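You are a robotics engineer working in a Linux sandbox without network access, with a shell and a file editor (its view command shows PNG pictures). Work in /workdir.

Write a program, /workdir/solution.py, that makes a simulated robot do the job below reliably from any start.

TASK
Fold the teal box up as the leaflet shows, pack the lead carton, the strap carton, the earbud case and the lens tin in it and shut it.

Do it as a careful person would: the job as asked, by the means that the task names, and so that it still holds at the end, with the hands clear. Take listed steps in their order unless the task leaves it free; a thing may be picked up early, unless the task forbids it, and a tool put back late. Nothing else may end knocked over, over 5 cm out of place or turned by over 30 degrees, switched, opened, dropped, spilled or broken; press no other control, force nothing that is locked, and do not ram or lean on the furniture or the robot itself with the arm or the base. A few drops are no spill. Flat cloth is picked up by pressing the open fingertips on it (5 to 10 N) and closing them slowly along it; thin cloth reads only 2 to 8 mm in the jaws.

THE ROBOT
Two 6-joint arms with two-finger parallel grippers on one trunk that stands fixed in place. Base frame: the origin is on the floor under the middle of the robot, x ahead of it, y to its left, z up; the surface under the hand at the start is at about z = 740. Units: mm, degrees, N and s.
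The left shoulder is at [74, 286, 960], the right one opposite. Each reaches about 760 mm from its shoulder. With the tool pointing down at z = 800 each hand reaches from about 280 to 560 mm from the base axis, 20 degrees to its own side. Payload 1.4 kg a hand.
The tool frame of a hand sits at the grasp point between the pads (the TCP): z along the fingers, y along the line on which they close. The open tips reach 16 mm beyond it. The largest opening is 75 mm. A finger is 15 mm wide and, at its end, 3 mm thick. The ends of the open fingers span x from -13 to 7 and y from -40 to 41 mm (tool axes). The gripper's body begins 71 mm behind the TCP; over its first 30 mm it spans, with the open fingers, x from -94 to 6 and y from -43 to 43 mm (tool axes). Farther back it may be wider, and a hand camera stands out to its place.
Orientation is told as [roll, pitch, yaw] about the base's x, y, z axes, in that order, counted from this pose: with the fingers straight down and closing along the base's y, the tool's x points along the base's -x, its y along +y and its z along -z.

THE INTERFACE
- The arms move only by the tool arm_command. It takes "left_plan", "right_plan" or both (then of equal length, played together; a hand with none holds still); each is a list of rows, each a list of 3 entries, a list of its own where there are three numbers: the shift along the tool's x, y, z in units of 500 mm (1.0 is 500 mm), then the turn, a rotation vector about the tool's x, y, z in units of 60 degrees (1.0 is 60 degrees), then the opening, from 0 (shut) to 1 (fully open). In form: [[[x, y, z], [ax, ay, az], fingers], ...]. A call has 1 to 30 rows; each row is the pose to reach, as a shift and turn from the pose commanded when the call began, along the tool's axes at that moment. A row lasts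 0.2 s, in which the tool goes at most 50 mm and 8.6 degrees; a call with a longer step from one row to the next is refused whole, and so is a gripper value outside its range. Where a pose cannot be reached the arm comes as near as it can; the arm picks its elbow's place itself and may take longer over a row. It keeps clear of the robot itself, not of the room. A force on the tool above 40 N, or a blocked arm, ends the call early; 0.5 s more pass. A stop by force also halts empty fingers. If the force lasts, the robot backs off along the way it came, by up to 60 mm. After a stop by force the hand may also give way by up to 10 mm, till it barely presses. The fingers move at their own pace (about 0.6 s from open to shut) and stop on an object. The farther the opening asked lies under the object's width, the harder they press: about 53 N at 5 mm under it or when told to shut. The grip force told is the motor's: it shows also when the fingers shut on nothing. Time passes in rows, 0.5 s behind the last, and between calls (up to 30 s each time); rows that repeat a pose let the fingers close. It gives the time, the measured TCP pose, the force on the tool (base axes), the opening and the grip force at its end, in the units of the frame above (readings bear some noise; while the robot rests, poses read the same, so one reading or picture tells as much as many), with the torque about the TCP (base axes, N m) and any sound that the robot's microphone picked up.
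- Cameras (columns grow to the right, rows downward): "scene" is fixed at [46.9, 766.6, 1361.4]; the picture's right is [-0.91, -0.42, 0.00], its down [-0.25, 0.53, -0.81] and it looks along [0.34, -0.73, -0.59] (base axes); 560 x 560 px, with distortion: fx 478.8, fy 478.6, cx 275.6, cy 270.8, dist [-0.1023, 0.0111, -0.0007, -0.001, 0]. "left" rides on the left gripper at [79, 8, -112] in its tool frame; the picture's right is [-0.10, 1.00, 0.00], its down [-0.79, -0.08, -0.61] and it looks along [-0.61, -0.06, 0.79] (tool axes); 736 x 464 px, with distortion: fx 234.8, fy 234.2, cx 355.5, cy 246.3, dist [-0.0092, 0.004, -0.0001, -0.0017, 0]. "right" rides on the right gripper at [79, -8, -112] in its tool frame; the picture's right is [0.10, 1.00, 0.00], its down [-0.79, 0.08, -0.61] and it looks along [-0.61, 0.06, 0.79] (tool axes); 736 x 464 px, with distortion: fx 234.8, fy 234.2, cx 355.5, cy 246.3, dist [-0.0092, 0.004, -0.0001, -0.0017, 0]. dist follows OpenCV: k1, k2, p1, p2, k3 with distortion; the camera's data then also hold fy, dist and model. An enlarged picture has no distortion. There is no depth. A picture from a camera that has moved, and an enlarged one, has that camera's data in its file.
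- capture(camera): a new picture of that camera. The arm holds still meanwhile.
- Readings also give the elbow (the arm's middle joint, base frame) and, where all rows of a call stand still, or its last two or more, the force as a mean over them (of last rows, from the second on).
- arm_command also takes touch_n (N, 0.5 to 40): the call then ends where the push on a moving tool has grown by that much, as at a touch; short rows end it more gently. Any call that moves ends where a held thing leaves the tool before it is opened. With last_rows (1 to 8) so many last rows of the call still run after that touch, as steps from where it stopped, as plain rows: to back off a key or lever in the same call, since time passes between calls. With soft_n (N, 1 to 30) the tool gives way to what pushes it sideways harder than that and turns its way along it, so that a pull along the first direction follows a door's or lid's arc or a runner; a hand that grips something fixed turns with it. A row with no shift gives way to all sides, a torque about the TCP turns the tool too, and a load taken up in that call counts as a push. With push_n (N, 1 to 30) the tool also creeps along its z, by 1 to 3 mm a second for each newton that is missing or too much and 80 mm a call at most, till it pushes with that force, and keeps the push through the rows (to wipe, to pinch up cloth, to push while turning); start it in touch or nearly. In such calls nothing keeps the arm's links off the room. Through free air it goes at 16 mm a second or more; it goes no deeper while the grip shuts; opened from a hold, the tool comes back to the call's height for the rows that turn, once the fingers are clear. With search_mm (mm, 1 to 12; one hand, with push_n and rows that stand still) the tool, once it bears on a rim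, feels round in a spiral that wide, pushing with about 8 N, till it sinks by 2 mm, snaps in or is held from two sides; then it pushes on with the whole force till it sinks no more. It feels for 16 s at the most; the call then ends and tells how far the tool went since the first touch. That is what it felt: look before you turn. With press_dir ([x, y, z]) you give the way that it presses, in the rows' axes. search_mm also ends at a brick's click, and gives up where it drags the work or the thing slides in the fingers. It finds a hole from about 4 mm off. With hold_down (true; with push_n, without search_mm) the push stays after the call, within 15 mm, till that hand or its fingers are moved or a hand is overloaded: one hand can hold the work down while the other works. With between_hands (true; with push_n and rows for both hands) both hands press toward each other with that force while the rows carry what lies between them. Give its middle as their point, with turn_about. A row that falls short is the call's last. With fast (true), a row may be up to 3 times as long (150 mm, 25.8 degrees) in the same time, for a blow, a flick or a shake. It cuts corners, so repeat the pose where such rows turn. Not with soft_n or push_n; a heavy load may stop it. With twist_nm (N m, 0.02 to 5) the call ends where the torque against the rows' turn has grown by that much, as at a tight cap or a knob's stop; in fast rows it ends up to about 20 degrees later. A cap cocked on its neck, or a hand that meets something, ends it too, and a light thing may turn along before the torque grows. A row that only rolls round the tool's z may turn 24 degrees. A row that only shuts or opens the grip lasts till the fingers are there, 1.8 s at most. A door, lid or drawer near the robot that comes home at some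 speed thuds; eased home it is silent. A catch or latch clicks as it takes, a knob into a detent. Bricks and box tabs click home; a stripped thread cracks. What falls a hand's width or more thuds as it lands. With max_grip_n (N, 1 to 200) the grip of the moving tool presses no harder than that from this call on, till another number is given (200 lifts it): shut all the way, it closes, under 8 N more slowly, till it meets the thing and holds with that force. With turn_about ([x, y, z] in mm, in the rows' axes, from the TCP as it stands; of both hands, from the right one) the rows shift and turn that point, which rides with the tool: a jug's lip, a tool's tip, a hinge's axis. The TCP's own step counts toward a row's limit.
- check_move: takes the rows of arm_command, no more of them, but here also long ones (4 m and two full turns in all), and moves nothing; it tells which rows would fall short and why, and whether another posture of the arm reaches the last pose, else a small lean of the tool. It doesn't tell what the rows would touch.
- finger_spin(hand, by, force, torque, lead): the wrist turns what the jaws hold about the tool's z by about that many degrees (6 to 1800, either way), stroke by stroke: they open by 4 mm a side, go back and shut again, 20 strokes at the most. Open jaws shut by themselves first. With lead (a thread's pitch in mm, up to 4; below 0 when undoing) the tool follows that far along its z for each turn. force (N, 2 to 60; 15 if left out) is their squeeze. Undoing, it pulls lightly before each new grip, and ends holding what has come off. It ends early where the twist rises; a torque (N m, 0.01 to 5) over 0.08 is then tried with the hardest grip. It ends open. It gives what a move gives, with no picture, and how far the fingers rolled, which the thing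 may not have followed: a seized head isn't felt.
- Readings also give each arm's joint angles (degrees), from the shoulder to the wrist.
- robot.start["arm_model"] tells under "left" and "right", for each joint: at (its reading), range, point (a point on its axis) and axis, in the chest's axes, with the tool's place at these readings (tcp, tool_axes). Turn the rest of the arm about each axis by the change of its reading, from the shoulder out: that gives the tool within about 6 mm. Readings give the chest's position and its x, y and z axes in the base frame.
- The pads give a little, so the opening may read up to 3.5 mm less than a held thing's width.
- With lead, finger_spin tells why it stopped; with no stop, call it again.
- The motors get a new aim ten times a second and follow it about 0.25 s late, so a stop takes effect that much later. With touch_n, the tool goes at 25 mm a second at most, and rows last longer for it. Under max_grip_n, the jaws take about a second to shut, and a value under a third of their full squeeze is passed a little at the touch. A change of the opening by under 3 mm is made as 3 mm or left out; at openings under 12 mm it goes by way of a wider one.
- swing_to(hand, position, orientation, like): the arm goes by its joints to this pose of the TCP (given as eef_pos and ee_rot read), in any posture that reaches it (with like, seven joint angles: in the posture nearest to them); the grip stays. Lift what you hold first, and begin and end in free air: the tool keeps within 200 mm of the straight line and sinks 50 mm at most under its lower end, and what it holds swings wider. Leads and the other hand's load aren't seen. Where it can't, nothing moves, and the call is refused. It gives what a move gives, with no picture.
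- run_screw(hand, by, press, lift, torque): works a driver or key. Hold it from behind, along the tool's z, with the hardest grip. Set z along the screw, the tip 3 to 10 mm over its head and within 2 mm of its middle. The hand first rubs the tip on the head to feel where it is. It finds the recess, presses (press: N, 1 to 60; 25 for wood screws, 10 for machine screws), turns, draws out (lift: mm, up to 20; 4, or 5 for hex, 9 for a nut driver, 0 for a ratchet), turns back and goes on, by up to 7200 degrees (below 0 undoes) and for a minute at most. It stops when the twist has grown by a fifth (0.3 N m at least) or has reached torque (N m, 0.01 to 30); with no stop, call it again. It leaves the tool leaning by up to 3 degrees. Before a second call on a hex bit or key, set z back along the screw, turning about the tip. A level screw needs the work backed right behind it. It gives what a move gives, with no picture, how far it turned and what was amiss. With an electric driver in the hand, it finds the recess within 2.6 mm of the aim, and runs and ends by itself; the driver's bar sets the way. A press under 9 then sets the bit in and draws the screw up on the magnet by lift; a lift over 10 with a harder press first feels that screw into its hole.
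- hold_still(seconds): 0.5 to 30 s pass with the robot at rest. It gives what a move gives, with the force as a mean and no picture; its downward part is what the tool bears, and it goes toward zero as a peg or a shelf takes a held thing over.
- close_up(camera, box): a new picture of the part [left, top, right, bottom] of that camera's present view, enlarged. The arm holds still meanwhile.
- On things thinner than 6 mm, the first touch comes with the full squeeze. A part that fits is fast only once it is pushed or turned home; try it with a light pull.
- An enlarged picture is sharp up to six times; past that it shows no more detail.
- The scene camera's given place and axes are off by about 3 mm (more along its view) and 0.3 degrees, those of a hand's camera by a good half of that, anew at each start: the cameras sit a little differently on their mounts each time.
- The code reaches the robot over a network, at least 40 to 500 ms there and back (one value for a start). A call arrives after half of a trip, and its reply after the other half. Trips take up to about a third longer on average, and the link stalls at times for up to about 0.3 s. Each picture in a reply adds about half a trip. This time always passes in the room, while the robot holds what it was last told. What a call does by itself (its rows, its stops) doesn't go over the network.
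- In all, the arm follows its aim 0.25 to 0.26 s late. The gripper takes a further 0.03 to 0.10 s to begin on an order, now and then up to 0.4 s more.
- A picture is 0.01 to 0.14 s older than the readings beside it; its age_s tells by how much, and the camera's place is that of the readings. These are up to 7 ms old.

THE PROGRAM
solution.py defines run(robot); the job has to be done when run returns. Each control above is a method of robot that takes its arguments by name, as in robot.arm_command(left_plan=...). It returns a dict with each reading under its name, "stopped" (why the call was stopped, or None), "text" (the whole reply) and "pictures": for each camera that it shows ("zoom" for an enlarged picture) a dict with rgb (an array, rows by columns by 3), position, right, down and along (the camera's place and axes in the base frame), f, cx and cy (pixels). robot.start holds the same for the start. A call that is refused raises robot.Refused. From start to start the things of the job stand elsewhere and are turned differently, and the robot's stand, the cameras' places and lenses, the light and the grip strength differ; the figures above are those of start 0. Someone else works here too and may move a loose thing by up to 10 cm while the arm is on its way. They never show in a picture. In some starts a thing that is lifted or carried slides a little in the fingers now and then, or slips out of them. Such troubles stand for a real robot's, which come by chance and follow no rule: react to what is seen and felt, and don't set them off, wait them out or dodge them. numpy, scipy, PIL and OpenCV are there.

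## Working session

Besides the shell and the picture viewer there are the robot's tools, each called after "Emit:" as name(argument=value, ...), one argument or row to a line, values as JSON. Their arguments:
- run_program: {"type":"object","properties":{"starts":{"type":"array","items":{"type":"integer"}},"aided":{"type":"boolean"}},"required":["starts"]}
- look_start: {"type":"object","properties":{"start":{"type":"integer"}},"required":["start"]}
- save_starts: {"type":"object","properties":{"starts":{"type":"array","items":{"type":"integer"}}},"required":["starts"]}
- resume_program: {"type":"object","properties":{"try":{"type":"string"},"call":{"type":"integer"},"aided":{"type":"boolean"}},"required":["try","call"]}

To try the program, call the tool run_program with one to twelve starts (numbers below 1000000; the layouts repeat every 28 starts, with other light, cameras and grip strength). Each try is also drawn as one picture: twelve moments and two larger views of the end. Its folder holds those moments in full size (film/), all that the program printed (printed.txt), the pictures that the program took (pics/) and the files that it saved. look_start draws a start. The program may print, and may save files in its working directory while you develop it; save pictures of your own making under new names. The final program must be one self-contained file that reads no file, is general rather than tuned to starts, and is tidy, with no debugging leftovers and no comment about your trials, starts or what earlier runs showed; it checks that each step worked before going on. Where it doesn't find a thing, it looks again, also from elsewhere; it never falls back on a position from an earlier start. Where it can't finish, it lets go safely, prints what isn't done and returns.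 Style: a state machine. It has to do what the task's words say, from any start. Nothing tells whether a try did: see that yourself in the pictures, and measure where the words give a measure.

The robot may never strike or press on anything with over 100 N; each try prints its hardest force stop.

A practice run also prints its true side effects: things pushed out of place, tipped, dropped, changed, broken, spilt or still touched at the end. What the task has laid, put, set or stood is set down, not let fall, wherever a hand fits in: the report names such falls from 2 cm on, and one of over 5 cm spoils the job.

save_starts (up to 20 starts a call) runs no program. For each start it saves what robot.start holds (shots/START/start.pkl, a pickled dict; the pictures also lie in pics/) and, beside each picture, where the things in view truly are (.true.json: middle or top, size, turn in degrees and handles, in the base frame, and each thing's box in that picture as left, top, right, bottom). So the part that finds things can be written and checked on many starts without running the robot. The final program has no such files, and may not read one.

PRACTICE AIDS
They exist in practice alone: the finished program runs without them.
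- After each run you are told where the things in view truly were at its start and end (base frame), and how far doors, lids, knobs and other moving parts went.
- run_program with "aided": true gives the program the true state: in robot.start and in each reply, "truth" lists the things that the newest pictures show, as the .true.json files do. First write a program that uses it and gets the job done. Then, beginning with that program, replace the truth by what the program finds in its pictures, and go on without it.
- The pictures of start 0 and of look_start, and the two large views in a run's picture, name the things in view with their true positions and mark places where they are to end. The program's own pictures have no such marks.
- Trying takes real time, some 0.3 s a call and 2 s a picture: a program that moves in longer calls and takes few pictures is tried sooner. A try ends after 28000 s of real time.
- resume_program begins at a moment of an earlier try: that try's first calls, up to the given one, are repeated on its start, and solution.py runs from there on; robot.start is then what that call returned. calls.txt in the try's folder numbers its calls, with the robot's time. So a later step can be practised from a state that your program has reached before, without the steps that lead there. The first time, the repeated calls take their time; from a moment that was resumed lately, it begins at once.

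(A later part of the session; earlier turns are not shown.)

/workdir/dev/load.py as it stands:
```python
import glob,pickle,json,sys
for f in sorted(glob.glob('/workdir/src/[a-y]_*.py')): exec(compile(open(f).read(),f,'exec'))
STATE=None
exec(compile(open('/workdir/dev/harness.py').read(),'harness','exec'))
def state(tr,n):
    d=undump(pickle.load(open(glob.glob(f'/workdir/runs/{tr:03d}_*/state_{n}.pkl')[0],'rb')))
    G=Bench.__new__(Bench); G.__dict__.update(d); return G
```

```bash
cd /workdir; cat src/c_sight.py src/d_bench.py
```

```text
# ----------------------------------------------------------------- pictures

class Picture:
    """A picture with its camera."""

    def __init__(self, data):
        self.rgb = data["rgb"]
        self.height, self.width = self.rgb.shape[:2]
        self.camera = Frame(np.array([data["right"], data["down"], data["along"]]).T, data["position"])
        self.focal = vec(data["f"], data.get("fy", data["f"]))
        self.centre = vec(data["cx"], data["cy"])
        self.dist = np.array(data.get("dist", np.zeros(5)), float)
        smooth = cv2.GaussianBlur(self.rgb.astype(np.float32), (0, 0), 0.6)
        self.teal = (smooth[..., 1:].mean(-1) - smooth[..., 0]) / (smooth.mean(-1) + 12)
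        grey = (np.abs(self.teal - 0.04) < 0.19) & (smooth.mean(-1) < 95)
        self.veil = cv2.morphologyEx(grey.astype(np.float32), cv2.MORPH_OPEN, np.ones((5, 5)))     # the grippers

    def project(self, points):
        local = (np.asarray(points, float) - self.camera.t) @ self.camera.R
        depth = np.maximum(local[..., 2], 1.0)
        x, y = local[..., 0] / depth, local[..., 1] / depth
        k1, k2, p1, p2, k3 = self.dist
        r2 = x * x + y * y
        k = 1 + k1 * r2 + k2 * r2 ** 2 + k3 * r2 ** 3
        bent = np.stack([x * k + 2 * p1 * x * y + p2 * (r2 + 2 * x * x),
                         y * k + p1 * (r2 + 2 * y * y) + 2 * p2 * x * y], -1)
        return np.where((r2 < 4)[..., None], bent * self.focal + self.centre, -1e4)

    def rays(self, pixels):
        K = np.array([[self.focal[0], 0, self.centre[0]], [0, self.focal[1], self.centre[1]], [0, 0, 1]])
        flat = cv2.undistortPoints(np.asarray(pixels, float).reshape(-1, 1, 2), K, self.dist)[:, 0]
        return np.c_[flat, np.ones(len(flat))] @ self.camera.R.T

    def holds(self, pixels, border=3):
        x, y = pixels[..., 0], pixels[..., 1]
        return (x > border) & (x < self.width - border) & (y > border) & (y < self.height - border)

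    @staticmethod
    def sample(image, pixels):
        return map_coordinates(image, [pixels[..., 1], pixels[..., 0]], order=1, mode="nearest")


# ------------------------------------------------------------------ the box
# Box frame: u across the blank, v towards the lid, w up from the table; origin under the
# middle of the bottom. Panels are given as they lie in the flat blank.

CARD = 2.7


class Panel:
    def __init__(self, parent, hinge, outward, outline, creases, holes=()):
        self.parent, self.outward = parent, outward
        self.hinge = vec(*hinge, CARD / 2)
        self.axis = np.cross(outward, W)
        self.outline = np.array(outline, float)
        self.length = ((self.outline - hinge) @ outward[:2]).max()
        rim = np.array(self.rim_of(self.outline, creases, 1)
                       + [point for hole in holes for point in self.rim_of(np.array(hole), (), -1)])
        self.rim, self.normals, self.on_crease = rim[:, :3], rim[:, 3:6], rim[:, 6] > 0
        self.corner = self.outline.min(0) - 2
        self.mask = np.zeros(((self.outline.max(0) - self.corner + 2) * 2).astype(int)[::-1], np.uint8)
        cv2.fillPoly(self.mask, [np.round((np.array(line) - self.corner) * 2).astype(np.int32)
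                                 for line in (outline, *holes)], 1)

    @staticmethod
    def rim_of(line, creases, side):
        ends = np.roll(line, -1, 0)
        side = side * np.sign((line[:, 0] * ends[:, 1] - line[:, 1] * ends[:, 0]).sum())
        rim = []
        for index, (a, b) in enumerate(zip(line, ends)):
            size = np.linalg.norm(b - a)
            along = (b - a) / size
            rim += [(*(a + along * s), CARD / 2, side * along[1], -side * along[0], 0, index in creases)
                    for s in np.arange(2.5, size - 2.5, 4.0)]
        return rim

    def covers(self, points):
        cell = np.round((points[..., :2] - self.corner) * 2).astype(int)
        return self.mask[np.clip(cell[..., 1], 0, self.mask.shape[0] - 1),
                         np.clip(cell[..., 0], 0, self.mask.shape[1] - 1)] > 0


def blank_panels():
    def both(half):
        return half + [(-u, v) for u, v in half[::-1]]

    slots = [[(s * 34.7, -73.5), (s * 71.3, -73.5), (s * 71.3, -69), (s * 34.7, -69)] for s in (-1, 1)]
    panels = {
        "bottom": Panel(None, (0, 0), V, both([(96.6, -76.7), (96.6, 76.6)]), (0, 1, 2, 3), slots),
        "front": Panel("bottom", (0, -76.7), -V, both([(97, -76.7), (97, -129.7)]), (1, 3)),
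        "top": Panel("front", (0, -129.7), -V, both([(93.2, -129.7), (93.2, -136.3)]), (1, 3)),
        "inner": Panel("top", (0, -136.3), -V, both([(93, -136.3), (90.3, -187.5), (70, -187.5), (68, -190.5),
                                                    (37, -190.5), (35.5, -187.5)]), (11,)),
        "back": Panel("bottom", (0, 76.6), V, both([(96, 76.6), (96, 129.7)]), (1, 3)),
        "lid": Panel("back", (0, 129.7), V, both([(92.3, 129.7), (92.3, 272.6)]), (0, 1, 2, 3)),
        "flap": Panel("lid", (0, 272.6), V, both([(86.5, 272.6), (75, 314.5)]), (3,)),
    }
    wing = [(92.3, 135), (98, 136.5), (108.5, 141), (118.5, 151), (127.5, 165), (136.3, 183), (136.3, 245.7),
            (92.3, 263)]
    ear = [(98.7, 73.3), (146.7, 73.3), (146.7, 114), (136.8, 132.6), (98.7, 132.6)]
    for s, side in ((-1, "left"), (1, "right")):
        panels[f"{side} side"] = Panel("bottom", (s * 96.6, 0), s * U, [
            (s * 96.6, -73.3), (s * 148.5, -73.3), (s * 148.5, 73.3), (s * 96.6, 73.3)], (0, 2, 3))
        panels[f"{side} wing"] = Panel("lid", (s * 92.3, 210), s * U, [(s * u, v) for u, v in wing], (7,))
        for e, end in ((-1, "front"), (1, "back")):
            panels[f"{side} {end} ear"] = Panel(f"{side} side", (s * 122, e * 73.3), e * V,
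                                                [(s * u, e * v) for u, v in ear], (0,))
    return panels


PANELS = blank_panels()
HINGES = [name for name in PANELS if name != "bottom"]
RIM_PANEL = np.concatenate([[k] * len(p.rim) for k, p in enumerate(PANELS.values())])
RIM_CREASE = np.concatenate([p.on_crease for p in PANELS.values()])


def panel_frames(pose, angles):
    """For each panel, where its points in the flat blank have got to."""
    frames = {"bottom": pose}
    for name in HINGES:
        panel = PANELS[name]
        frames[name] = frames[panel.parent] @ Frame.about(panel.hinge, turn(panel.axis, angles[name]))
    return frames


def card_in_the_way(frames, eye, points):
    """Per panel and point: where the ray from the eye meets the panel, 1 being the point itself."""
    hits = np.full((len(PANELS), len(points)), np.inf)
    for k, (name, panel) in enumerate(PANELS.items()):
        back = frames[name].inverse()
        start = back(eye)
        ray = back(points) - start
        share = (CARD / 2 - start[2]) / np.where(np.abs(ray[:, 2]) < 1e-6, 1e-6, ray[:, 2])
        met = (share > 0) & (share < 50)
        met[met] = panel.covers(start + share[met, None] * ray[met])
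        hits[k, met] = share[met]
    return hits


Rim = namedtuple("Rim", "points pixels across panel")


def visible_rim(picture, frames):
    """The points of the card's rim at which the picture should change from teal to something else."""
    eye = picture.camera.t
    points, normals, faces = [], [], []
    for name, panel in PANELS.items():
        frame = frames[name]
        face = frame.R[:, 2] * np.sign((eye - frame(panel.hinge)) @ frame.R[:, 2])
        points.append(frame(panel.rim) + face * CARD / 2)
        normals.append(panel.normals @ frame.R.T)
        faces.append(np.tile(face, (len(panel.rim), 1)))
    points, normals, faces = map(np.concatenate, (points, normals, faces))
    sight = eye - points
    distance = np.linalg.norm(sight, axis=1)
    sight /= distance[:, None]
    pixels = picture.project(points)
    tangent = picture.project(points + np.cross(faces, normals)) - pixels
    across = tangent[:, ::-1] * (1, -1) / (np.linalg.norm(tangent, axis=1)[:, None] + 1e-9)
    stretch = ((picture.project(points + normals) - pixels) * across).sum(1)
    across *= np.sign(stretch)[:, None]
    scale = picture.focal[0] / distance
    facing, cut = (faces * sight).sum(1), (normals * sight).sum(1)
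    beyond = points + normals * np.clip(1.6 / (np.abs(stretch) + 1e-6), 1.2, 12)[:, None] - faces * CARD / 2
    hits = card_in_the_way(frames, eye, np.r_[points - normals - faces * CARD / 2, beyond])
    hits[RIM_PANEL, np.arange(len(points))] = np.inf
    hidden, behind = hits.min(0).reshape(2, -1)
    shows_cut = ~RIM_CREASE & (cut * CARD * scale > 1.2) & (behind > 1.01)
    seen = picture.holds(pixels) & (hidden > 0.995)
    own = seen & (facing > np.where(RIM_CREASE, 0.01, 0.1)) & (np.isinf(behind) | shows_cut)
    other = seen & shows_cut & np.isfinite(behind) & (cut * CARD * scale > 2.5)
    far_side = points[other] - faces[other] * CARD
    return Rim(np.r_[points[own], far_side], np.r_[pixels[own], picture.project(far_side)],
               np.r_[across[own], -across[other]], np.r_[RIM_PANEL[own], RIM_PANEL[other]])


def find_edges(picture, rim, reach):
    """For each rim point, the offset in pixels to the nearest place where the teal ends, or nan."""
    offsets = np.arange(-reach - 3, reach + 4.01, 0.5)
    pixels = rim.pixels[:, None] + rim.across[:, None] * offsets[:, None]
    profile = picture.sample(picture.teal, pixels)
    drop = profile[:, 4:-8] - profile[:, 8:-4]
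    before, at, after = drop[:, :-2], drop[:, 1:-1], drop[:, 2:]
    veiled = picture.sample(picture.veil, pixels[:, 13:-1]) > 0.5
    edge = (at >= before) & (at > after) & (at > 0.15) & (profile[:, 3:-11] > 0.25) & ~veiled
    places = offsets[7:-7]
    nearest = np.where(edge, np.abs(places), np.inf).argmin(1)
    pick = np.arange(len(nearest)), nearest
    curve = np.minimum(before[pick] - 2 * at[pick] + after[pick], -1e-6)
    return np.where(edge[pick], places[nearest] + 0.25 * (before[pick] - after[pick]) / curve, np.nan)


def unveiled(picture, rim):
    """Which rim points are not behind the robot."""
    inside, outside = rim.pixels - 2 * rim.across, rim.pixels + 3 * rim.across
    return (np.abs(picture.sample(picture.teal, inside) - 0.07) > 0.2) & (picture.sample(picture.veil, outside) < 0.5)


def moved_by(name):
    """Which panels turn with a hinge."""
    def below(panel):
        return panel is not None and (panel == name or below(PANELS[panel].parent))
    return np.array([below(panel) for panel in PANELS])


MOVED_BY = {name: moved_by(name) for name in HINGES}
Fit = namedtuple("Fit", "pose angles matched share")


def fit_box(picture, pose, angles, loose=(), ignore=(), reaches=(24, 16, 10, 6, 4, 3, 2)):
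    """Fit the box's pose, and the loose hinges' angles, to the edges in a picture."""
    angles, first, total = dict(angles), dict(angles), np.zeros(6)
    ignored = np.any([MOVED_BY[name] for name in ignore] + [np.zeros(len(PANELS), bool)], 0)
    for reach in reaches:
        for _ in range(2):
            frames = panel_frames(pose, angles)
            rim = visible_rim(picture, frames)
            rim = Rim(*(part[~ignored[rim.panel]] for part in rim))
            offsets = find_edges(picture, rim, reach)
            found = ~np.isnan(offsets)
            if found.sum() < 12:
                return Fit(pose, angles, 0, 0.0)
            points, pixels, across, panel = (part[found] for part in rim)
            offsets, middle = offsets[found], points.mean(0)
            motions = [np.tile(axis, (len(points), 1)) for axis in np.eye(3)]
            motions += [np.cross(axis, points - middle) * np.radians(1) for axis in np.eye(3)]
            for name in loose:
                frame, own = frames[name], PANELS[name]
                motions.append(np.cross(frame.R @ own.axis, points - frame(own.hinge))
                               * np.radians(1) * MOVED_BY[name][panel, None])
            J = np.array([((picture.project(points + 0.1 * m) - pixels) * across).sum(1) * 10 for m in motions]).T
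            doubt = np.r_[25, 25, 6, 2, 2, 8, np.full(len(loose), 10.0)]
            prior = (reach / doubt) ** 2
            gone = np.r_[total, [angles[name] - first[name] for name in loose]]
            step = np.zeros(len(doubt))
            for _ in range(3):
                weight = 1 / (1 + ((offsets - J @ step) / (reach / 4)) ** 2)
                step = np.linalg.solve(J.T @ (J * weight[:, None]) + np.diag(prior),
                                       J.T @ (weight * offsets) - prior * gone)
            total += step[:6]
            pose = Frame(t=step[:3]) @ Frame.about(middle, from_rotvec(step[3:6])) @ pose
            for name, change in zip(loose, step[6:]):
                angles[name] += change
    matched = int((np.abs(offsets) < 1.2).sum())
    return Fit(pose, angles, matched, matched / max(matched, unveiled(picture, rim).sum(), 1))


def agreement(picture, pose, angles, reach=3):
    """Rim points that the picture confirms, less those that it refutes."""
    rim = visible_rim(picture, panel_frames(pose, angles))
    closeness = np.nan_to_num(1 - (find_edges(picture, rim, reach) / (reach + 1)) ** 2)
    return closeness.sum() - 0.5 * ((closeness == 0) & unveiled(picture, rim)).sum()


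def measure_box(picture, pose, angles, ranges):
    """Like fit_box, for hinges of which no more is known than a range of angles."""
    pose, angles = fit_box(picture, pose, angles, ignore=ranges).pose, dict(angles)
    for name, (low, high) in ranges.items():
        expected = angles[name]
        angles[name] = max(np.arange(low, high + 1, 2.0), key=lambda angle: agreement(
            picture, pose, {**angles, name: angle}) - 0.03 * abs(angle - expected))
    return fit_box(picture, pose, angles, list(ranges), reaches=(4, 3, 2))


# ---------------------------------------------------------------- the bench

KEPT = 0.585            # share of a fold that a crease keeps
SETTING = 6.0           # seconds that it takes to set
HOLD = 18.0             # N with which one hand holds the box down
CLEAR = 120.0           # height at which the fingertips pass over the walls
WORLD = Frame()


def leaning(camera_side, lean=0.0):
    """Fingers down, the camera on the given side, and the hand leaning to that side."""
    return tool(heading(camera_side) - 180, -lean)


def finger(tip, R, side, gap, push=ZERO):
    """The way point that puts the fingertip on the given side of the hand at tip."""
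    half = R[:, 1] * np.sign(R[:, 1] @ side) * gap / 2
    return At(tip - half, R, gap, push, half)


class Bench:
    """The arms, and what is known of the box."""

    def __init__(self, robot):
        self.arms = Arms(robot)
        self.left, self.right = self.arms.left, self.arms.right
        self.box = None
        self.angles = dict.fromkeys(HINGES, 0.0)
        self.box_touched = False

    @property
    def near(self):
        """The box's side that faces the robot."""
        return -U * np.sign(self.box.R[0, 0])

    def own_side(self, arm):
        return V * np.sign(self.box.R[1, 1]) * (1 if arm is self.left else -1)

    def hands_for(self, end):
        """The arm at that end of the box, and the other one."""
        return (self.left, self.right) if self.own_side(self.left) @ end > 0 else (self.right, self.left)

    def move(self, arm, *way, **options):
        self.arms.move(self.box, {arm: way}, **options)

    def tip(self, arm):
        return arm.aim_in(self.box).t

    def rise(self, arm, height=CLEAR):
        tip = self.tip(arm)
        above = At(tip + W * max(height - tip[2], 0), arm.aim_in(self.box).R)
        self.move(arm, At(push=ZERO), self.drawn_in(arm, above), speed=25)

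    def travel(self, arm, at, height=CLEAR):
        """Up, over and down to a way point."""
        if self.tip(arm)[2] < height - 10:
            self.rise(arm, height)
        above = at._replace(tip=at.tip + W * max(height - at.tip[2], 0))
        self.arms.swing(self.box, {arm: self.drawn_in(arm, above)})
        self.move(arm, at)

    def drawn_in(self, arm, at):
        """The way point, moved towards the shoulder or away from it as far as the arm needs."""
        home = unit((self.box.inverse()(arm.chain.points[0]) - at.tip) * (1, 1, 0))
        shift = self.choose(arm, lambda shift: [at._replace(tip=at.tip + home * shift)],
                            (0, 15, -15, 30, -30, 45, -45, 60, 80, 100))
        return at._replace(tip=at.tip + home * shift)

    def withdraw(self, arm):
        """Up, and out of the other hand's way."""
        self.rise(arm)
        side = self.own_side(arm)
        self.arms.swing(self.box, {arm: self.drawn_in(arm, At(side * 200 + W * 150, leaning(side, 20), 50.0))})

    def park(self, arm):
        if self.tip(arm)[2] < CLEAR - 10:
            self.rise(arm)
        self.arms.swing(WORLD, {arm: At(vec(290, 330 if arm is self.left else -330, 960), tool(0), OPEN)})

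    def choose(self, arm, plan, options):
        """The first option for which the arm reaches all of the plan's way points."""
        for option in options:
            if arm.reaches(self.box, plan(option)):
                return option
        raise Trouble(f"the {arm.name} hand cannot reach the box there")

    def look(self, arm, ranges={}):
        """Find the box, and the angles of the hinges given, in a picture of that hand."""
        fit = measure_box(self.arms.picture(arm.name), arm.error @ self.box, self.angles, ranges)
        if fit.matched < 40 or fit.share < 0.45:
            raise Trouble(f"the {arm.name} hand does not see the box as expected")
        if self.box_touched:
            seen = arm.error.inverse() @ fit.pose
            self.box, self.box_touched = Frame.on_table(*seen.t[:2], seen.yaw), False
        arm.error, self.angles = fit.pose @ self.box.inverse(), fit.angles
        return fit

    @staticmethod
    def check_grip(arm):
        if not 1.0 < arm.opening < 6.0:
            raise Trouble(f"the {arm.name} hand has not got the card between its pads")

    def bear_down(self, arm, at, force):
        """Press with that force where the hand stands; the readings correct the first guess."""
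        self.move(arm, at._replace(push=-W * force * 0.8), speed=4)
        force = force * 0.8 + np.clip(force - arm.force[2], -8, 8)
        self.move(arm, At(push=-W * force, lever=at.lever))
        self.box_touched = True
        return force

    def hold(self, arm, spot, force=HOLD, leans=(22, 27, 32, 16, 10)):
        """Hold the box down at a spot with the shut fingers; returns the force told."""
        def way(lean):
            R = leaning(self.own_side(arm), lean)
            tip = spot + W * (CARD + 6 * sin(lean))
            return [At(tip - R[:, 2] * 90, R, 0.0), At(tip + W * 12, R, 0.0), At(tip, R, 0.0)]

        above, over, down = way(self.choose(arm, way, leans))
        self.travel(arm, above, 100)
        self.look(arm)
        self.move(arm, over)
        self.move(arm, down, speed=4)
        return self.bear_down(arm, down, force)

    def drag(self, arm, x, y):
        """Slide the box over the table with the fingertips on its bottom."""
        force = self.hold(arm, self.own_side(arm) * 30, 16)
        start, aim = self.box, arm.aim_in(self.box)
        shift = vec(x, y, TABLE_Z) - start.t
        count = int(np.linalg.norm(shift) / 40) + 1
        for share in np.arange(1, count + 1) / count:
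            self.box = Frame(start.R, start.t + share * shift)
            self.move(arm, At(aim.t, aim.R, push=start.R.T @ unit(shift) * 6 - W * force), speed=12)
            force += np.clip(16 - arm.force[2], -6, 6) * 0.7
            note("drag", arm.force, force)
        self.box = Frame(start.R, self.box(arm.tip_in(self.box).t - aim.t) * (1, 1, 0) + W * TABLE_Z)
        self.move(arm, At(aim.t, aim.R, push=ZERO))
        self.rise(arm, 90)
        self.look(arm)

    def carry(self, arm, at, goal):
        """Slide the box to a pose by a wall that the hand holds at this way point."""
        seen = self.box.inverse() @ goal
        steps = [between(WORLD, seen, share) @ Frame(at.R, at.tip) for share in np.linspace(0, 1, 7)[1:]]
        self.move(arm, *[At(step.t, step.R, push=ZERO) for step in steps], speed=12, spin=4)
        self.box, self.box_touched = goal, True
        self.arms.settle(arm)

    def against(self, arm, way, holder, force, **options):
        """Lead one hand along the way while the holder takes up its push."""
        counter = [At(push=-W * force - 0.5 * at.push * (1, 1, 0)) for at in way]
        self.arms.move(self.box, {arm: way, holder: counter}, **options)
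        self.box_touched = True
```

```bash
cd /workdir; cat src/e_folds.py dev/harness.py dev/lid0.py dev/mk.py dev/dry.py
```

```text
# -------------------------------------------------------------------- folds

SIDES = ("left side", "right side")


class Grip:
    """A hold on a panel by its two faces, given as it would be on the flat blank."""

    def __init__(self, bench, name, spot, come_from, camera_side, lean):
        self.bench, self.name = bench, name
        z = -come_from * cos(lean) - camera_side * sin(lean)
        x = camera_side * cos(lean) - come_from * sin(lean)
        self.frame = Frame(np.array([x, np.cross(z, x), z]).T, vec(*spot[:2], CARD / 2))

    def at(self, angles={}, gap=0.0, push=ZERO, back=0.0):
        """The way point for these angles of the hinges, drawn back along the fingers."""
        frame = panel_frames(WORLD, {**self.bench.angles, **angles})[self.name] @ self.frame
        return At(frame(-W * back), frame.R, gap, push)


class Flap:
    """A panel that lies on the table, with the place on its free edge where a hand takes it."""

    def __init__(self, hinges, edge, camera_side):
        self.hinges, self.name, self.camera_side = hinges, hinges[-1], camera_side
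        root = PANELS[hinges[0]]
        self.edge, self.out, self.axis = vec(*edge[:2], 0), root.outward, root.axis
        self.length = (self.edge - root.hinge) @ self.out

    def bent(self, angle):
        return dict.fromkeys(self.hinges, angle / len(self.hinges))

    def angle(self, bench):
        return sum(bench.angles[name] for name in self.hinges)

    def edge_at(self, bench, angle):
        return panel_frames(WORLD, {**bench.angles, **self.bent(angle)})[self.name](self.edge)

    def measure(self, bench, arm, low, high):
        others = self.angle(bench) - bench.angles[self.name]
        bench.look(arm, {self.name: (low - others, high - others)})
        bench.angles.update(self.bent(self.angle(bench)))
        return self.angle(bench)


def pinch_up(bench, arm, flap):
    """Raise a flap's edge: one fingertip holds the card down, the other takes the edge up."""
    length, out = flap.length, flap.out
    wide = min(OPEN, length + 23)

    def outer(roll, gap, height=0.0, force=0.0, share=1.0):
        at = finger(flap.edge + out * 7 + W * (height + 6 * sin(lean)),
                    turn(flap.axis, roll) @ leaning(flap.camera_side, lean), out, gap, -W * force)
        return at._replace(lever=at.lever * share)

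    def inner(roll, force, gap=length - 8, share=1.0):
        tip = flap.edge - out * (span - 7) + W * (CARD + 6 * sin(lean) + 3 * sin(max(roll, 0)))
        at = finger(tip, turn(flap.axis, roll) @ leaning(flap.camera_side, lean), -out, span, -W * force)
        return at._replace(gap=gap, lever=at.lever * share)

    span = length + 16
    for top, lean in product((36, 32, 28, 24, 20), (0, 6, 12, 18, 24)):
        if arm.reaches(bench.box, [outer(-3, wide, 60), outer(-6, wide), inner(top, 0)]):
            break
    bench.travel(arm, outer(-3, wide, 60))
    bench.look(arm)
    bench.move(arm, outer(-3, wide, 9))
    bench.arms.settle(arm)
    bench.bear_down(arm, outer(-3, wide, share=0), 9)
    bench.move(arm, outer(-3, length + 7, force=9, share=0), outer(-6, length + 7, force=9),
               outer(-6, span, force=9), outer(-2, span, force=9, share=0))
    force = bench.bear_down(arm, inner(-2, 0, span, 0.7), 23)
    bench.move(arm, *[inner(-2, force, share=0.7)] * 4, inner(0, force), inner(5, force), spin=2, max_grip_n=9)
    note("squeeze", top, lean, arm.opening - length, arm.squeeze, arm.force)
    span = arm.opening
    if span > length - 4:
        bench.move(arm, inner(7, force), inner(top, force), spin=2, max_grip_n=15)
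        note("rolled", arm.opening - length, arm.squeeze, arm.force)
        bench.arms.call("hold_still", seconds=SETTING)
        bench.move(arm, inner(top * KEPT, force), spin=4)
    bench.move(arm, At(gap=wide, push=-W * 8), At(push=ZERO), max_grip_n=200)
    bench.move(arm, At(bench.tip(arm) + out * 8 + W * 25), outer(0, wide, 70))
    bench.angles.update(flap.bent(top * KEPT))
    return flap.measure(bench, arm, 0, 50)


def take(bench, arm, flap, tilt, lean):
    """Close the fingers on a raised flap while rising with it, till it lies between the pads."""
    start = flap.angle(bench) - 1
    R = turn(flap.axis, -tilt) @ leaning(flap.camera_side, lean)
    down = turn(flap.axis, -tilt) @ -W
    bite = min((flap.edge_at(bench, start)[2] - 6 * sin(lean) * cos(tilt) - 0.5) / cos(tilt), 26)
    wide = min(OPEN, flap.length * cos(start + tilt) + 16)

    def at(angle, gap, force=np.interp(start + tilt, (15, 45), (13, 4)), shift=ZERO):
        tip = flap.edge_at(bench, angle) + down * bite + shift
        return finger(tip, R, flap.out, gap, -W * force)._replace(lever=ZERO)

    bench.travel(arm, at(start, wide, 0, flap.out * 6 + W * 60))
    bench.look(arm)
    bench.move(arm, at(start, wide, 0, flap.out * 6 + W * 12))
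    bench.arms.settle(arm)
    way, angle = [at(start, wide, 2, flap.out * 6), at(start, wide - 10)], start
    for gap in np.arange(wide - 14, 12, -3.5):
        way.append(at(angle, gap))
        angle = max(start, np.degrees(np.arctan2(bite, gap) + np.arcsin(CARD / np.hypot(bite, gap))) - tilt)
    way += [at(min(angle + 5, 90 - tilt), 0.0)] * 3 + [at(90 - tilt, 0.0, 4)]
    bench.move(arm, *way, speed=4)
    bench.box_touched = True
    note("taken", bite, arm.opening, arm.squeeze, arm.force)
    bench.check_grip(arm)
    bench.angles.update(flap.bent(90 - tilt))
    return Grip(bench, flap.name, flap.edge - flap.out * bite, flap.out, flap.camera_side, lean)


def grasp(bench, arm, grip, angles={}, back=55.0, gap=36.0):
    """Come at a standing panel along the fingers, and close them on it."""
    bench.travel(arm, grip.at(angles, gap, back=back))
    bench.look(arm)
    bench.move(arm, grip.at(angles, gap, back=back - 10), grip.at(angles, gap))
    bench.arms.settle(arm)
    bench.move(arm, *[grip.at(angles)] * 3)
    bench.box_touched = True
    bench.check_grip(arm)


def let_go(bench, arm, grip, angles, back=55.0, gap=30.0):
    """Follow the card as it springs back to these angles, open, and draw back."""
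    bench.angles.update(angles)
    bench.move(arm, grip.at(), grip.at(gap=gap), grip.at(gap=gap), spin=5, speed=8)
    bench.move(arm, grip.at(gap=gap, back=back))


def side_flap(bench, name):
    panel, side = PANELS[name], bench.own_side(bench.left)
    return Flap((name,), panel.hinge + panel.outward * panel.length + side * 25, side)


def lay_over(bench, arm, grip, flap, hand_top, goal):
    """Fold a gripped wall inwards as far as the hand turns, then on with one finger, and come back."""
    name = flap.name
    radius = (grip.frame.t - PANELS[name].hinge) @ flap.out

    def force(angle):
        down = min(24, 6.0 * angle / (radius * (max(-cos(angle), 0) + 0.25 * sin(angle))))
        return -(W + 0.22 * flap.out) * down

    def tight(angle, share):
        return grip.at({name: angle}, push=force(angle) * share)

    def loose(angle):
        back = turn(flap.axis, angle) @ -W
        return finger(grip.at({name: angle}).tip + back * CARD / 2, grip.at({name: hand_top}).R, back, 14, force(angle))

    first = bench.angles[name]
    bench.move(arm, *[tight(a, np.interp(a, (first, 110), (0.3, 1))) for a in np.linspace(first, hand_top, 6)[1:]], spin=4)
    bench.move(arm, *[loose(a) for a in np.linspace(hand_top + 4, goal, 5)], loose(goal), speed=3)
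    miss = (arm.tip_in(bench.box).t - bench.tip(arm))[2]
    bench.move(arm, loose(goal)._replace(push=force(goal) - W * miss))
    bench.arms.call("hold_still", seconds=SETTING)
    bench.move(arm, *[loose(a) for a in np.linspace(goal, hand_top, 4)[1:]], *[tight(hand_top, 0.7)] * 2, speed=4)
    bench.move(arm, *[tight(a, np.interp(a, (90, hand_top), (0.1, 0.7))) for a in np.linspace(hand_top, 90, 4)[1:]], spin=5)


def twist_plan(bench, arm, name, spot, come_from, goal):
    """The grip with which the hand turns a standing panel farthest towards the goal, and its first and last angle."""
    angle, outward = bench.angles[name], PANELS[name].outward
    plans = []
    for lean, ahead, camera_side in product((0, 10, -10), (0, 15, 30), (outward, -outward)):
        grip = Grip(bench, name, spot, come_from, camera_side, lean)
        first = last = angle + np.clip(goal - angle, -ahead, ahead)
        if arm.reaches(bench.box, [grip.at({name: first}, back=50), grip.at({name: first})]):
            for further in np.linspace(first, goal, int(abs(goal - first) / 8) + 2)[1:]:
                if not arm.reaches(bench.box, [grip.at({name: further})]):
                    break
                last = further
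            if last == goal:
                return grip, first, last
            plans.append((grip, first, last))
    if not plans:
        raise Trouble(f"the {arm.name} hand cannot reach the {name}")
    return min(plans, key=lambda plan: abs(goal - plan[2]))


def twist_ear(bench, arm, name, rest):
    """Turn an ear between the fingers till it will rest at this angle, or as far as the hand goes."""
    ear, side = PANELS[name], PANELS[PANELS[name].parent]
    spot = side.hinge + side.outward * 26 + ear.outward * 110
    grip, first, last = twist_plan(bench, arm, name, spot, side.outward, min(rest / KEPT, 150))
    note(name, first, last, grip.frame.R[:, 0])
    grasp(bench, arm, grip, {name: first}, back=50)
    bench.move(arm, *[grip.at({name: angle}) for angle in np.linspace(first, last, 12)], grip.at({name: last}))
    bench.arms.call("hold_still", seconds=SETTING)
    rest = max(last * KEPT, first)
    bench.move(arm, *[grip.at({name: angle}) for angle in np.linspace(last, rest, 6)])
    let_go(bench, arm, grip, {name: rest}, back=50)
    bench.look(arm, {name: (-30, 120)})


def shift_box(bench, arm, goal):
    """Take the box by a side wall that stands, and slide it to another pose."""
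    def way(option):
        name, lean = option
        wall, side = PANELS[name], bench.own_side(arm)
        grip = Grip(bench, name, wall.hinge + wall.outward * 28 + side * 20, wall.outward, side, lean)
        end = bench.box.inverse() @ goal @ Frame(grip.at().R, grip.at().tip)
        return grip, [grip.at(back=55), grip.at(), At(end.t, end.R), At(end.t + W * 55, end.R)]

    walls = sorted((name for name in SIDES if bench.angles[name] > 70), key=lambda name: -PANELS[name].outward @ bench.near)
    grip = way(bench.choose(arm, lambda option: way(option)[1], product(walls, (0, 12, 24))))[0]
    grasp(bench, arm, grip)
    bench.carry(arm, grip.at(), goal)
    let_go(bench, arm, grip, {})
    bench.look(arm)
import pickle,io
np.set_printoptions(precision=1,suppress=True,linewidth=160)
TN={'front':'front wall','top':'wall top','inner':'inner wall','back':'back wall','flap':'lid flap','left wing':'left lid wing','right wing':'right lid wing'}
def tname(n): return 'teal box '+TN.get(n,n)
def short(n): return ''.join(w[0] for w in n.split()).upper() if ' ' in n else n
def fmt(a,lim=1.5): return ' '.join(f'{short(k)}={v:.0f}' for k,v in a.items() if abs(v)>lim)
def jerr(h,r):
    try: a=getattr(DEV,h); q=np.array(r[h+'_joint angles'])[JOINTS]; return f'q={q.round().astype(int)} e={q-a.aim}'
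    except NameError: return ''
class Spy:
    """counts calls and keeps the truth"""
    def __init__(s,robot,n=0):
        s.robot=robot; s.start=robot.start; s.Refused=robot.Refused; s.n=n; s.truth={}; s.note(robot.start)
    def note(s,r):
        if r.get('truth'):
            s.fresh={t['name']:t for t in r['truth']}; s.truth.update(s.fresh)
    def __getattr__(s,k):
        def f(**a):
            r=getattr(s.robot,k)(**a); s.n+=1; s.last=r; s.note(r); s.log(k,a,r); return r
        return f
    def log(s,k,a,r):
        if k!='arm_command': return
        with open('log.txt','a') as f:
            for h in HANDS:
                if h+'_plan' in a: f.write(f"{s.n} {h[0]} n={len(a[h+'_plan'])} p={r[h+'_eef_pos']} r={r[h+'_ee_rot']} F={r[h+'_wrist_force']} g={r[h+'_finger_gap']},{r[h+'_finger_force']} {jerr(h,r)} {r['stopped'] or ''} {[l for l in r['text'].splitlines() if 'sound' in l or 'heard' in l] or ''}\n")
    def angles(s): return {n:s.truth.get(tname(n),{}).get('now',0.) for n in HINGES}
    def seen(s): return {n:s.fresh[tname(n)]['now'] for n in HINGES if tname(n) in s.fresh}
    def pose(s):
        b=s.truth['teal box']; return Frame.on_table(*b['centre'][:2],b['yaw'])
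def dump(o):
    if isinstance(o,dict): return {k:dump(v) for k,v in o.items()}
    if type(o).__name__ in('Frame','Arm','Chain'): return ('OBJ',type(o).__name__,dump(o.__dict__))
    return o
def undump(o):
    if isinstance(o,dict): return {k:undump(v) for k,v in o.items()}
    if isinstance(o,tuple) and len(o)==3 and isinstance(o[0],str) and o[0]=='OBJ':
        c=globals()[o[1]]; x=c.__new__(c); x.__dict__.update(undump(o[2])); return x
    return o
def draw(picture,pose,angles,name=None):
    im=cv2.resize(((picture.rgb[...,::-1]/255.)**.8*255).astype(np.uint8),None,fx=2,fy=2,interpolation=cv2.INTER_CUBIC)
    rim=visible_rim(picture,panel_frames(pose,angles)); o=find_edges(picture,rim,2)
    for p,d in zip(rim.pixels,o): cv2.circle(im,tuple(np.round((p*2+.5)*8).astype(int)),12,(0,255,255) if abs(d)<1.2 else (0,0,255),-1,cv2.LINE_AA,3)
    if name: cv2.imwrite(name,im)
    return im
def note(*a): print('    ',*[np.round(x,1) if not isinstance(x,str) else x for x in a])
class Dev(Bench):
    def __init__(s,robot):
        if STATE:
            d=undump(pickle.loads(STATE)); spy=Spy(robot,d.pop('n')); spy.truth={**d.pop('truth'),**spy.truth}
            s.arms=Arms.__new__(Arms); s.arms.robot=spy; s.__dict__.update(d); s.arms.left,s.arms.right=s.left,s.right; s.left.chain.low[2]=s.right.chain.low[2]=30
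        else:
            spy=Spy(robot); Bench.__init__(s,spy); s.box=spy.pose() if spy.truth else None; s.scene={k:v for k,v in robot.start['pictures']['scene'].items() if k!='rgb'}
        s.spy=spy; global DEV; DEV=s
    def mark(s,name=''):
        d={k:v for k,v in s.__dict__.items() if k not in('spy','arms')}
        pickle.dump(dump(dict(d,n=s.spy.n,truth=s.spy.truth)),open(f'state_{s.spy.n}.pkl','wb')); print('MARK',name,s.spy.n)
    def tell(s):
        b=s.spy.truth.get('teal box')
        return f"{fmt(s.spy.seen())} {np.array(b['centre']).astype(int)} {b['yaw']} {b.get('tilt') or ''}" if b else ''
    def look(s,arm,ranges={},**k):
        global measure_box
        real=measure_box; box={}
        def spy(P,*a):
            f=real(P,*a); box['f']=f; draw(P,f.pose,f.angles,f'fit_{s.spy.n:03d}.jpg')
            pickle.dump(dump(dict(data=P.data,pose=a[0],angles=a[1],ranges=a[2],truth=s.spy.angles())),open(f'look_{s.spy.n:03d}.pkl','wb')); return f
        measure_box=spy
        try: return Bench.look(s,arm,ranges,**k)
        finally:
            measure_box=real; f=box.get('f')
            if f and (ranges or VERBOSE or f.share<.55): print(f'[{s.spy.n}] {arm.name[0]} {f.matched} {f.share:.2f}',fmt({n:f.angles[n] for n in ranges},-1),'| true',s.tell())
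    def peek(s,say='',arm=None):
        s.arms.picture((arm or s.left).name); print(f'[{s.spy.n}]',say,s.tell())
    def zoom(s,say='',p=(0,0,30),size=380):
        P=Picture(dict(s.scene,rgb=np.zeros((560,560,3),np.uint8))); q=s.box(vec(*p)); c=P.project(q[None])[0]
        h=max(47,size/2*P.focal[0]/P.camera.inverse()(q)[2]); c=np.clip(c,h,560-h)
        s.arms.picture('scene',[c[0]-h,c[1]-h,c[0]+h,c[1]+h]); print(f'[{s.spy.n}]',say,s.tell())
    def stepwise(s,on=True):
        real=Bench.move
        def move(arm,*way,**o):
            for at in way: real(s,arm,at,**o); s.show(arm)
        s.move=move if on else real.__get__(s)
    def show(s,arm,say=''):
        a,b=arm.tip_in(s.box),arm.aim_in(s.box)
        print(f'   {say} {arm.name[0]} tip',a.t,'err',a.t-b.t,to_rotvec(a.R@b.R.T),'F',s.box.R.T@arm.force,'gap',arm.opening,arm.squeeze,'q',arm.joints.round().astype(int),arm.joints-arm.aim)
VERBOSE=False
_init=Picture.__init__
def _keep(s,data): _init(s,data); s.data=data
Picture.__init__=_keep
def on_wall(bench,gap=0.,back=0.,lean=15,u=-20):
    R=leaning(bench.near,lean); return At(vec(u,-73.4,26)-R[:,2]*back,R,gap,ZERO)
def take_wall(G,arm,lean=15,u=-20):
    G.travel(arm,on_wall(G,40.,70,lean,u)); G.look(arm); G.move(arm,on_wall(G,40.,45,lean,u),on_wall(G,40.,0,lean,u)); G.arms.settle(arm); G.move(arm,*[At(gap=0.)]*4); G.box_touched=True; G.show(arm)
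def behind_lid(G,b,l,d,e,F=0.,off=0.,lean=0):
    fr=panel_frames(WORLD,{**G.angles,'back':b,'lid':l})['lid']; n=fr.R[:,2]
    return At(fr(vec(0,129.7+d,0))-n*(3+off),turn(U,e-90)@leaning(G.near,lean),0.,n*F)
def present(G,arm,x,y,yaw,lean=15):
    G.carry(arm,on_wall(G,lean=lean,u=0),Frame.on_table(x,y,yaw)); G.move(arm,At(push=-W*10))
import sys,glob
st=None
if len(sys.argv)>2:
    st=open(glob.glob(f'runs/{int(sys.argv[2]):03d}_*/state_{sys.argv[3]}.pkl')[0],'rb').read()
src=''.join(open(f).read() for f in sorted(glob.glob('src/[a-y]_*.py')))+f'STATE={st!r}\n'+open('dev/harness.py').read()+open(f'dev/{sys.argv[1]}.py').read()
open('solution.py','w').write(src)
"""kinematic dry run of solution.py: no pictures, the arms go where they aim"""
import os,sys,pickle,builtins
os.makedirs('/workdir/tmp/dry',exist_ok=True); os.chdir('/workdir/tmp/dry')
g={'__name__':'sol'}; exec(compile(open('/workdir/solution.py').read(),'solution.py','exec'),g)
class Fake:
    start={}; Refused=Exception
if len(sys.argv)>1: Fake.start=pickle.load(open(f'/workdir/shots/{sys.argv[1]}/start.pkl','rb'))
rows=[0]
def call(self,control,**a):
    self.robot.n+=1; self.robot.last={}
    rows[0]+=max([len(v)*.2+.7 for k,v in a.items() if k.endswith('_plan')]+[a.get('seconds',0)])
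    for arm in (self.left,self.right):
        arm.joints=arm.aim; arm.tcp=arm.chain.forward(arm.aim)[0]; arm.opening=max(arm.gap,2.0); arm.force=-arm.load[:3]
    return {'stopped':None,'text':''}
g['Arms'].call=call
D=g['Dev']
for k in ('look','peek','zoom','show','mark'): setattr(D,k,lambda *a,**k:None)
g['run'](Fake()); print('dry ok, seconds',round(rows[0]))
```

```bash
cd /workdir; cat dev/t31.py dev/t34.py; ls shots/26 shots/26/pics; python3 -c "
import json
d=json.load(open('shots/26/pics/000_scene.true.json'))
print(type(d))
for t in (d if isinstance(d,list) else d['things']): 
    if 'teal box ' not in t['name']: print(t)
"
```

```text
exec(open('/workdir/dev/load.py').read())
def truth(s):
    o={}
    for f in glob.glob(f'/workdir/shots/{s}/pics/*.true.json'):
        d=json.load(open(f)); d=d if isinstance(d,list) else d.get('things',d)
        o.update({t['name']:t for t in d})
    return o
if __name__=='__main__':
  ims=[]; K=.19
  P=lambda p:(int((560-p[1])*K),int((900-p[0])*K))
  for s in range(28):
    T=truth(s); im=np.full((int(780*K),int(1140*K),3),255,np.uint8); b=T['teal box']; F=Frame.on_table(*b['centre'][:2],b['yaw'])
    for p in PANELS.values(): cv2.polylines(im,[np.array([P(F(vec(*q,0))) for q in p.outline])],True,(150,150,0))
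    for n,c in (('lead carton',(0,200,230)),('strap carton',(180,100,255)),('earbud case',(200,0,0)),('lens tin',(90,90,90))):
        t=T[n]; G=Frame.on_table(*t['centre'][:2],t['yaw']); a,bb=t['size'][:2]
        cv2.fillPoly(im,[np.array([P(G(vec(i*a/2,j*bb/2,0))) for i,j in((1,1),(1,-1),(-1,-1),(-1,1))])],c)
    for n,t in T.items():
        if 'plug' in n or n=='yellow lead': cv2.circle(im,P(t['centre']),2,(0,0,255),-1)
        if n=='leaflet': cv2.circle(im,P(t['centre']),4,(0,0,0),1)
    cv2.circle(im,P((60,-300)),int(470*K),(200,200,200)); cv2.circle(im,P((60,300)),int(470*K),(200,200,200)); cv2.line(im,P((120,0)),P((900,0)),(220,220,220))
    cv2.putText(im,str(s),(4,16),0,.55,(0,0,0),1); cv2.rectangle(im,(0,0),im.shape[1::-1],(0,0,0)); ims.append(im)
    print(s,*[f"{n[:4]}({T[n]['centre'][0]:.0f},{T[n]['centre'][1]:.0f})r{np.hypot(T[n]['centre'][0]-60,T[n]['centre'][1]+300):.0f}" for n in('lead carton','strap carton','earbud case','lens tin') if np.hypot(T[n]['centre'][0]-60,T[n]['centre'][1]+300)>560])
  cv2.imwrite('tmp/a.png',np.vstack([np.hstack(ims[k:k+7]) for k in range(0,28,7)]))
__name__='x'; exec(open('/workdir/dev/t31.py').read())
N=('lead carton','strap carton','earbud case','lens tin'); rows={n:[] for n in N}; crops={n:[] for n in N}
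for s in range(28):
    st=pickle.load(open(f'/workdir/shots/{s}/start.pkl','rb')); T=truth(s)
    for cam in ('scene','right','left'):
        P=Picture(st['pictures'][cam]); rgb=P.rgb.astype(np.float32)+2
        a=np.log(rgb[...,0]/rgb[...,1]); b=np.log(rgb[...,2]/rgb[...,1]); l=np.log(rgb[...,1])
        wood=(a>.15)&(a<.55)&(b<-.2)&(b>-.7)&(rgb[...,1]>45); w=np.array([np.median(c[wood]) for c in (a,b,l)])
        if cam=='scene': print(s,(w*100).round(),end=' ')
        d=json.load(open(f'/workdir/shots/{s}/pics/000_{cam}.true.json')); d=d if isinstance(d,list) else d.get('things',d)
        for t in d:
            if t['name'] in N:
                x0,y0,x1,y1=map(int,t['box']); cx,cy=(x0+x1)//2,(y0+y1)//2; r=max(x1-x0,y1-y0)*2//3+4
                if cx-r>=0 and cy-r>=0 and cx+r<P.width and cy+r<P.height:
                    crops[t['name']].append(cv2.resize(P.rgb[cy-r:cy+r,cx-r:cx+r,::-1],(60,60),interpolation=cv2.INTER_CUBIC))
                    rows[t['name']].append([np.median(c[cy-4:cy+5,cx-4:cx+5]) for c in (a,b,l)]-w)
print()
for n in N: print(n,len(rows[n]),(np.percentile(rows[n],(3,15,50,85,97),axis=0).T*100).round().tolist())
im=[np.hstack((crops[n]+[crops[n][0]*0]*50)[k:k+25]) for n in N for k in (0,25)]
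cv2.imwrite('tmp/a.png',np.vstack(im))
shots/26:
pics
start.pkl

shots/26/pics:
000_left.json
000_left.png
000_left.true.json
000_right.json
000_right.png
000_right.true.json
000_scene.json
000_scene.png
000_scene.true.json
<class 'dict'>
{'name': 'teal box', 'centre': [451.0, 101.0, 741.0], 'size': [193.0, 153.0, 3.0], 'yaw': 1.0, 'tilt': 0, 'foot_top_z': [740.0, 743.0], 'box': [200, 280, 295, 335]}
{'name': 'lead carton', 'centre': [348.0, -240.0, 750.0], 'size': [66.0, 46.0, 20.0], 'yaw': 31.0, 'tilt': 0, 'foot_top_z': [740.0, 760.0], 'box': [315, 231, 342, 248]}
{'name': 'strap carton', 'centre': [307.0, -84.0, 748.0], 'size': [70.0, 36.0, 17.0], 'yaw': 18.0, 'tilt': 0, 'foot_top_z': [740.0, 757.0], 'box': [312, 267, 339, 281]}
{'name': 'earbud case', 'centre': [502.0, -375.0, 750.0], 'size': [58.0, 38.0, 21.0], 'yaw': 60.0, 'tilt': 0, 'foot_top_z': [740.0, 761.0], 'box': [283, 198, 303, 212]}
{'name': 'lens tin', 'centre': [497.0, -198.0, 749.0], 'size': [46.0, 46.0, 18.0], 'yaw': 52.0, 'tilt': 0, 'foot_top_z': [740.0, 758.0], 'box': [265, 229, 282, 244]}
{'name': 'yellow lead', 'centre': [337.0, -535.0, 742.0], 'corners': [[439.0, -559.0, 744.0], [439.0, -511.0, 744.0], [253.0, -517.0, 742.0], [251.0, -555.0, 742.0]], 'top_z': 744.0}
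{'name': 'small yellow plug', 'centre': [457.0, -511.0, 744.0], 'size': [13.0, 8.0, 40.0], 'yaw': -90.0, 'tilt': 90, 'foot_top_z': [740.0, 748.0]}
```

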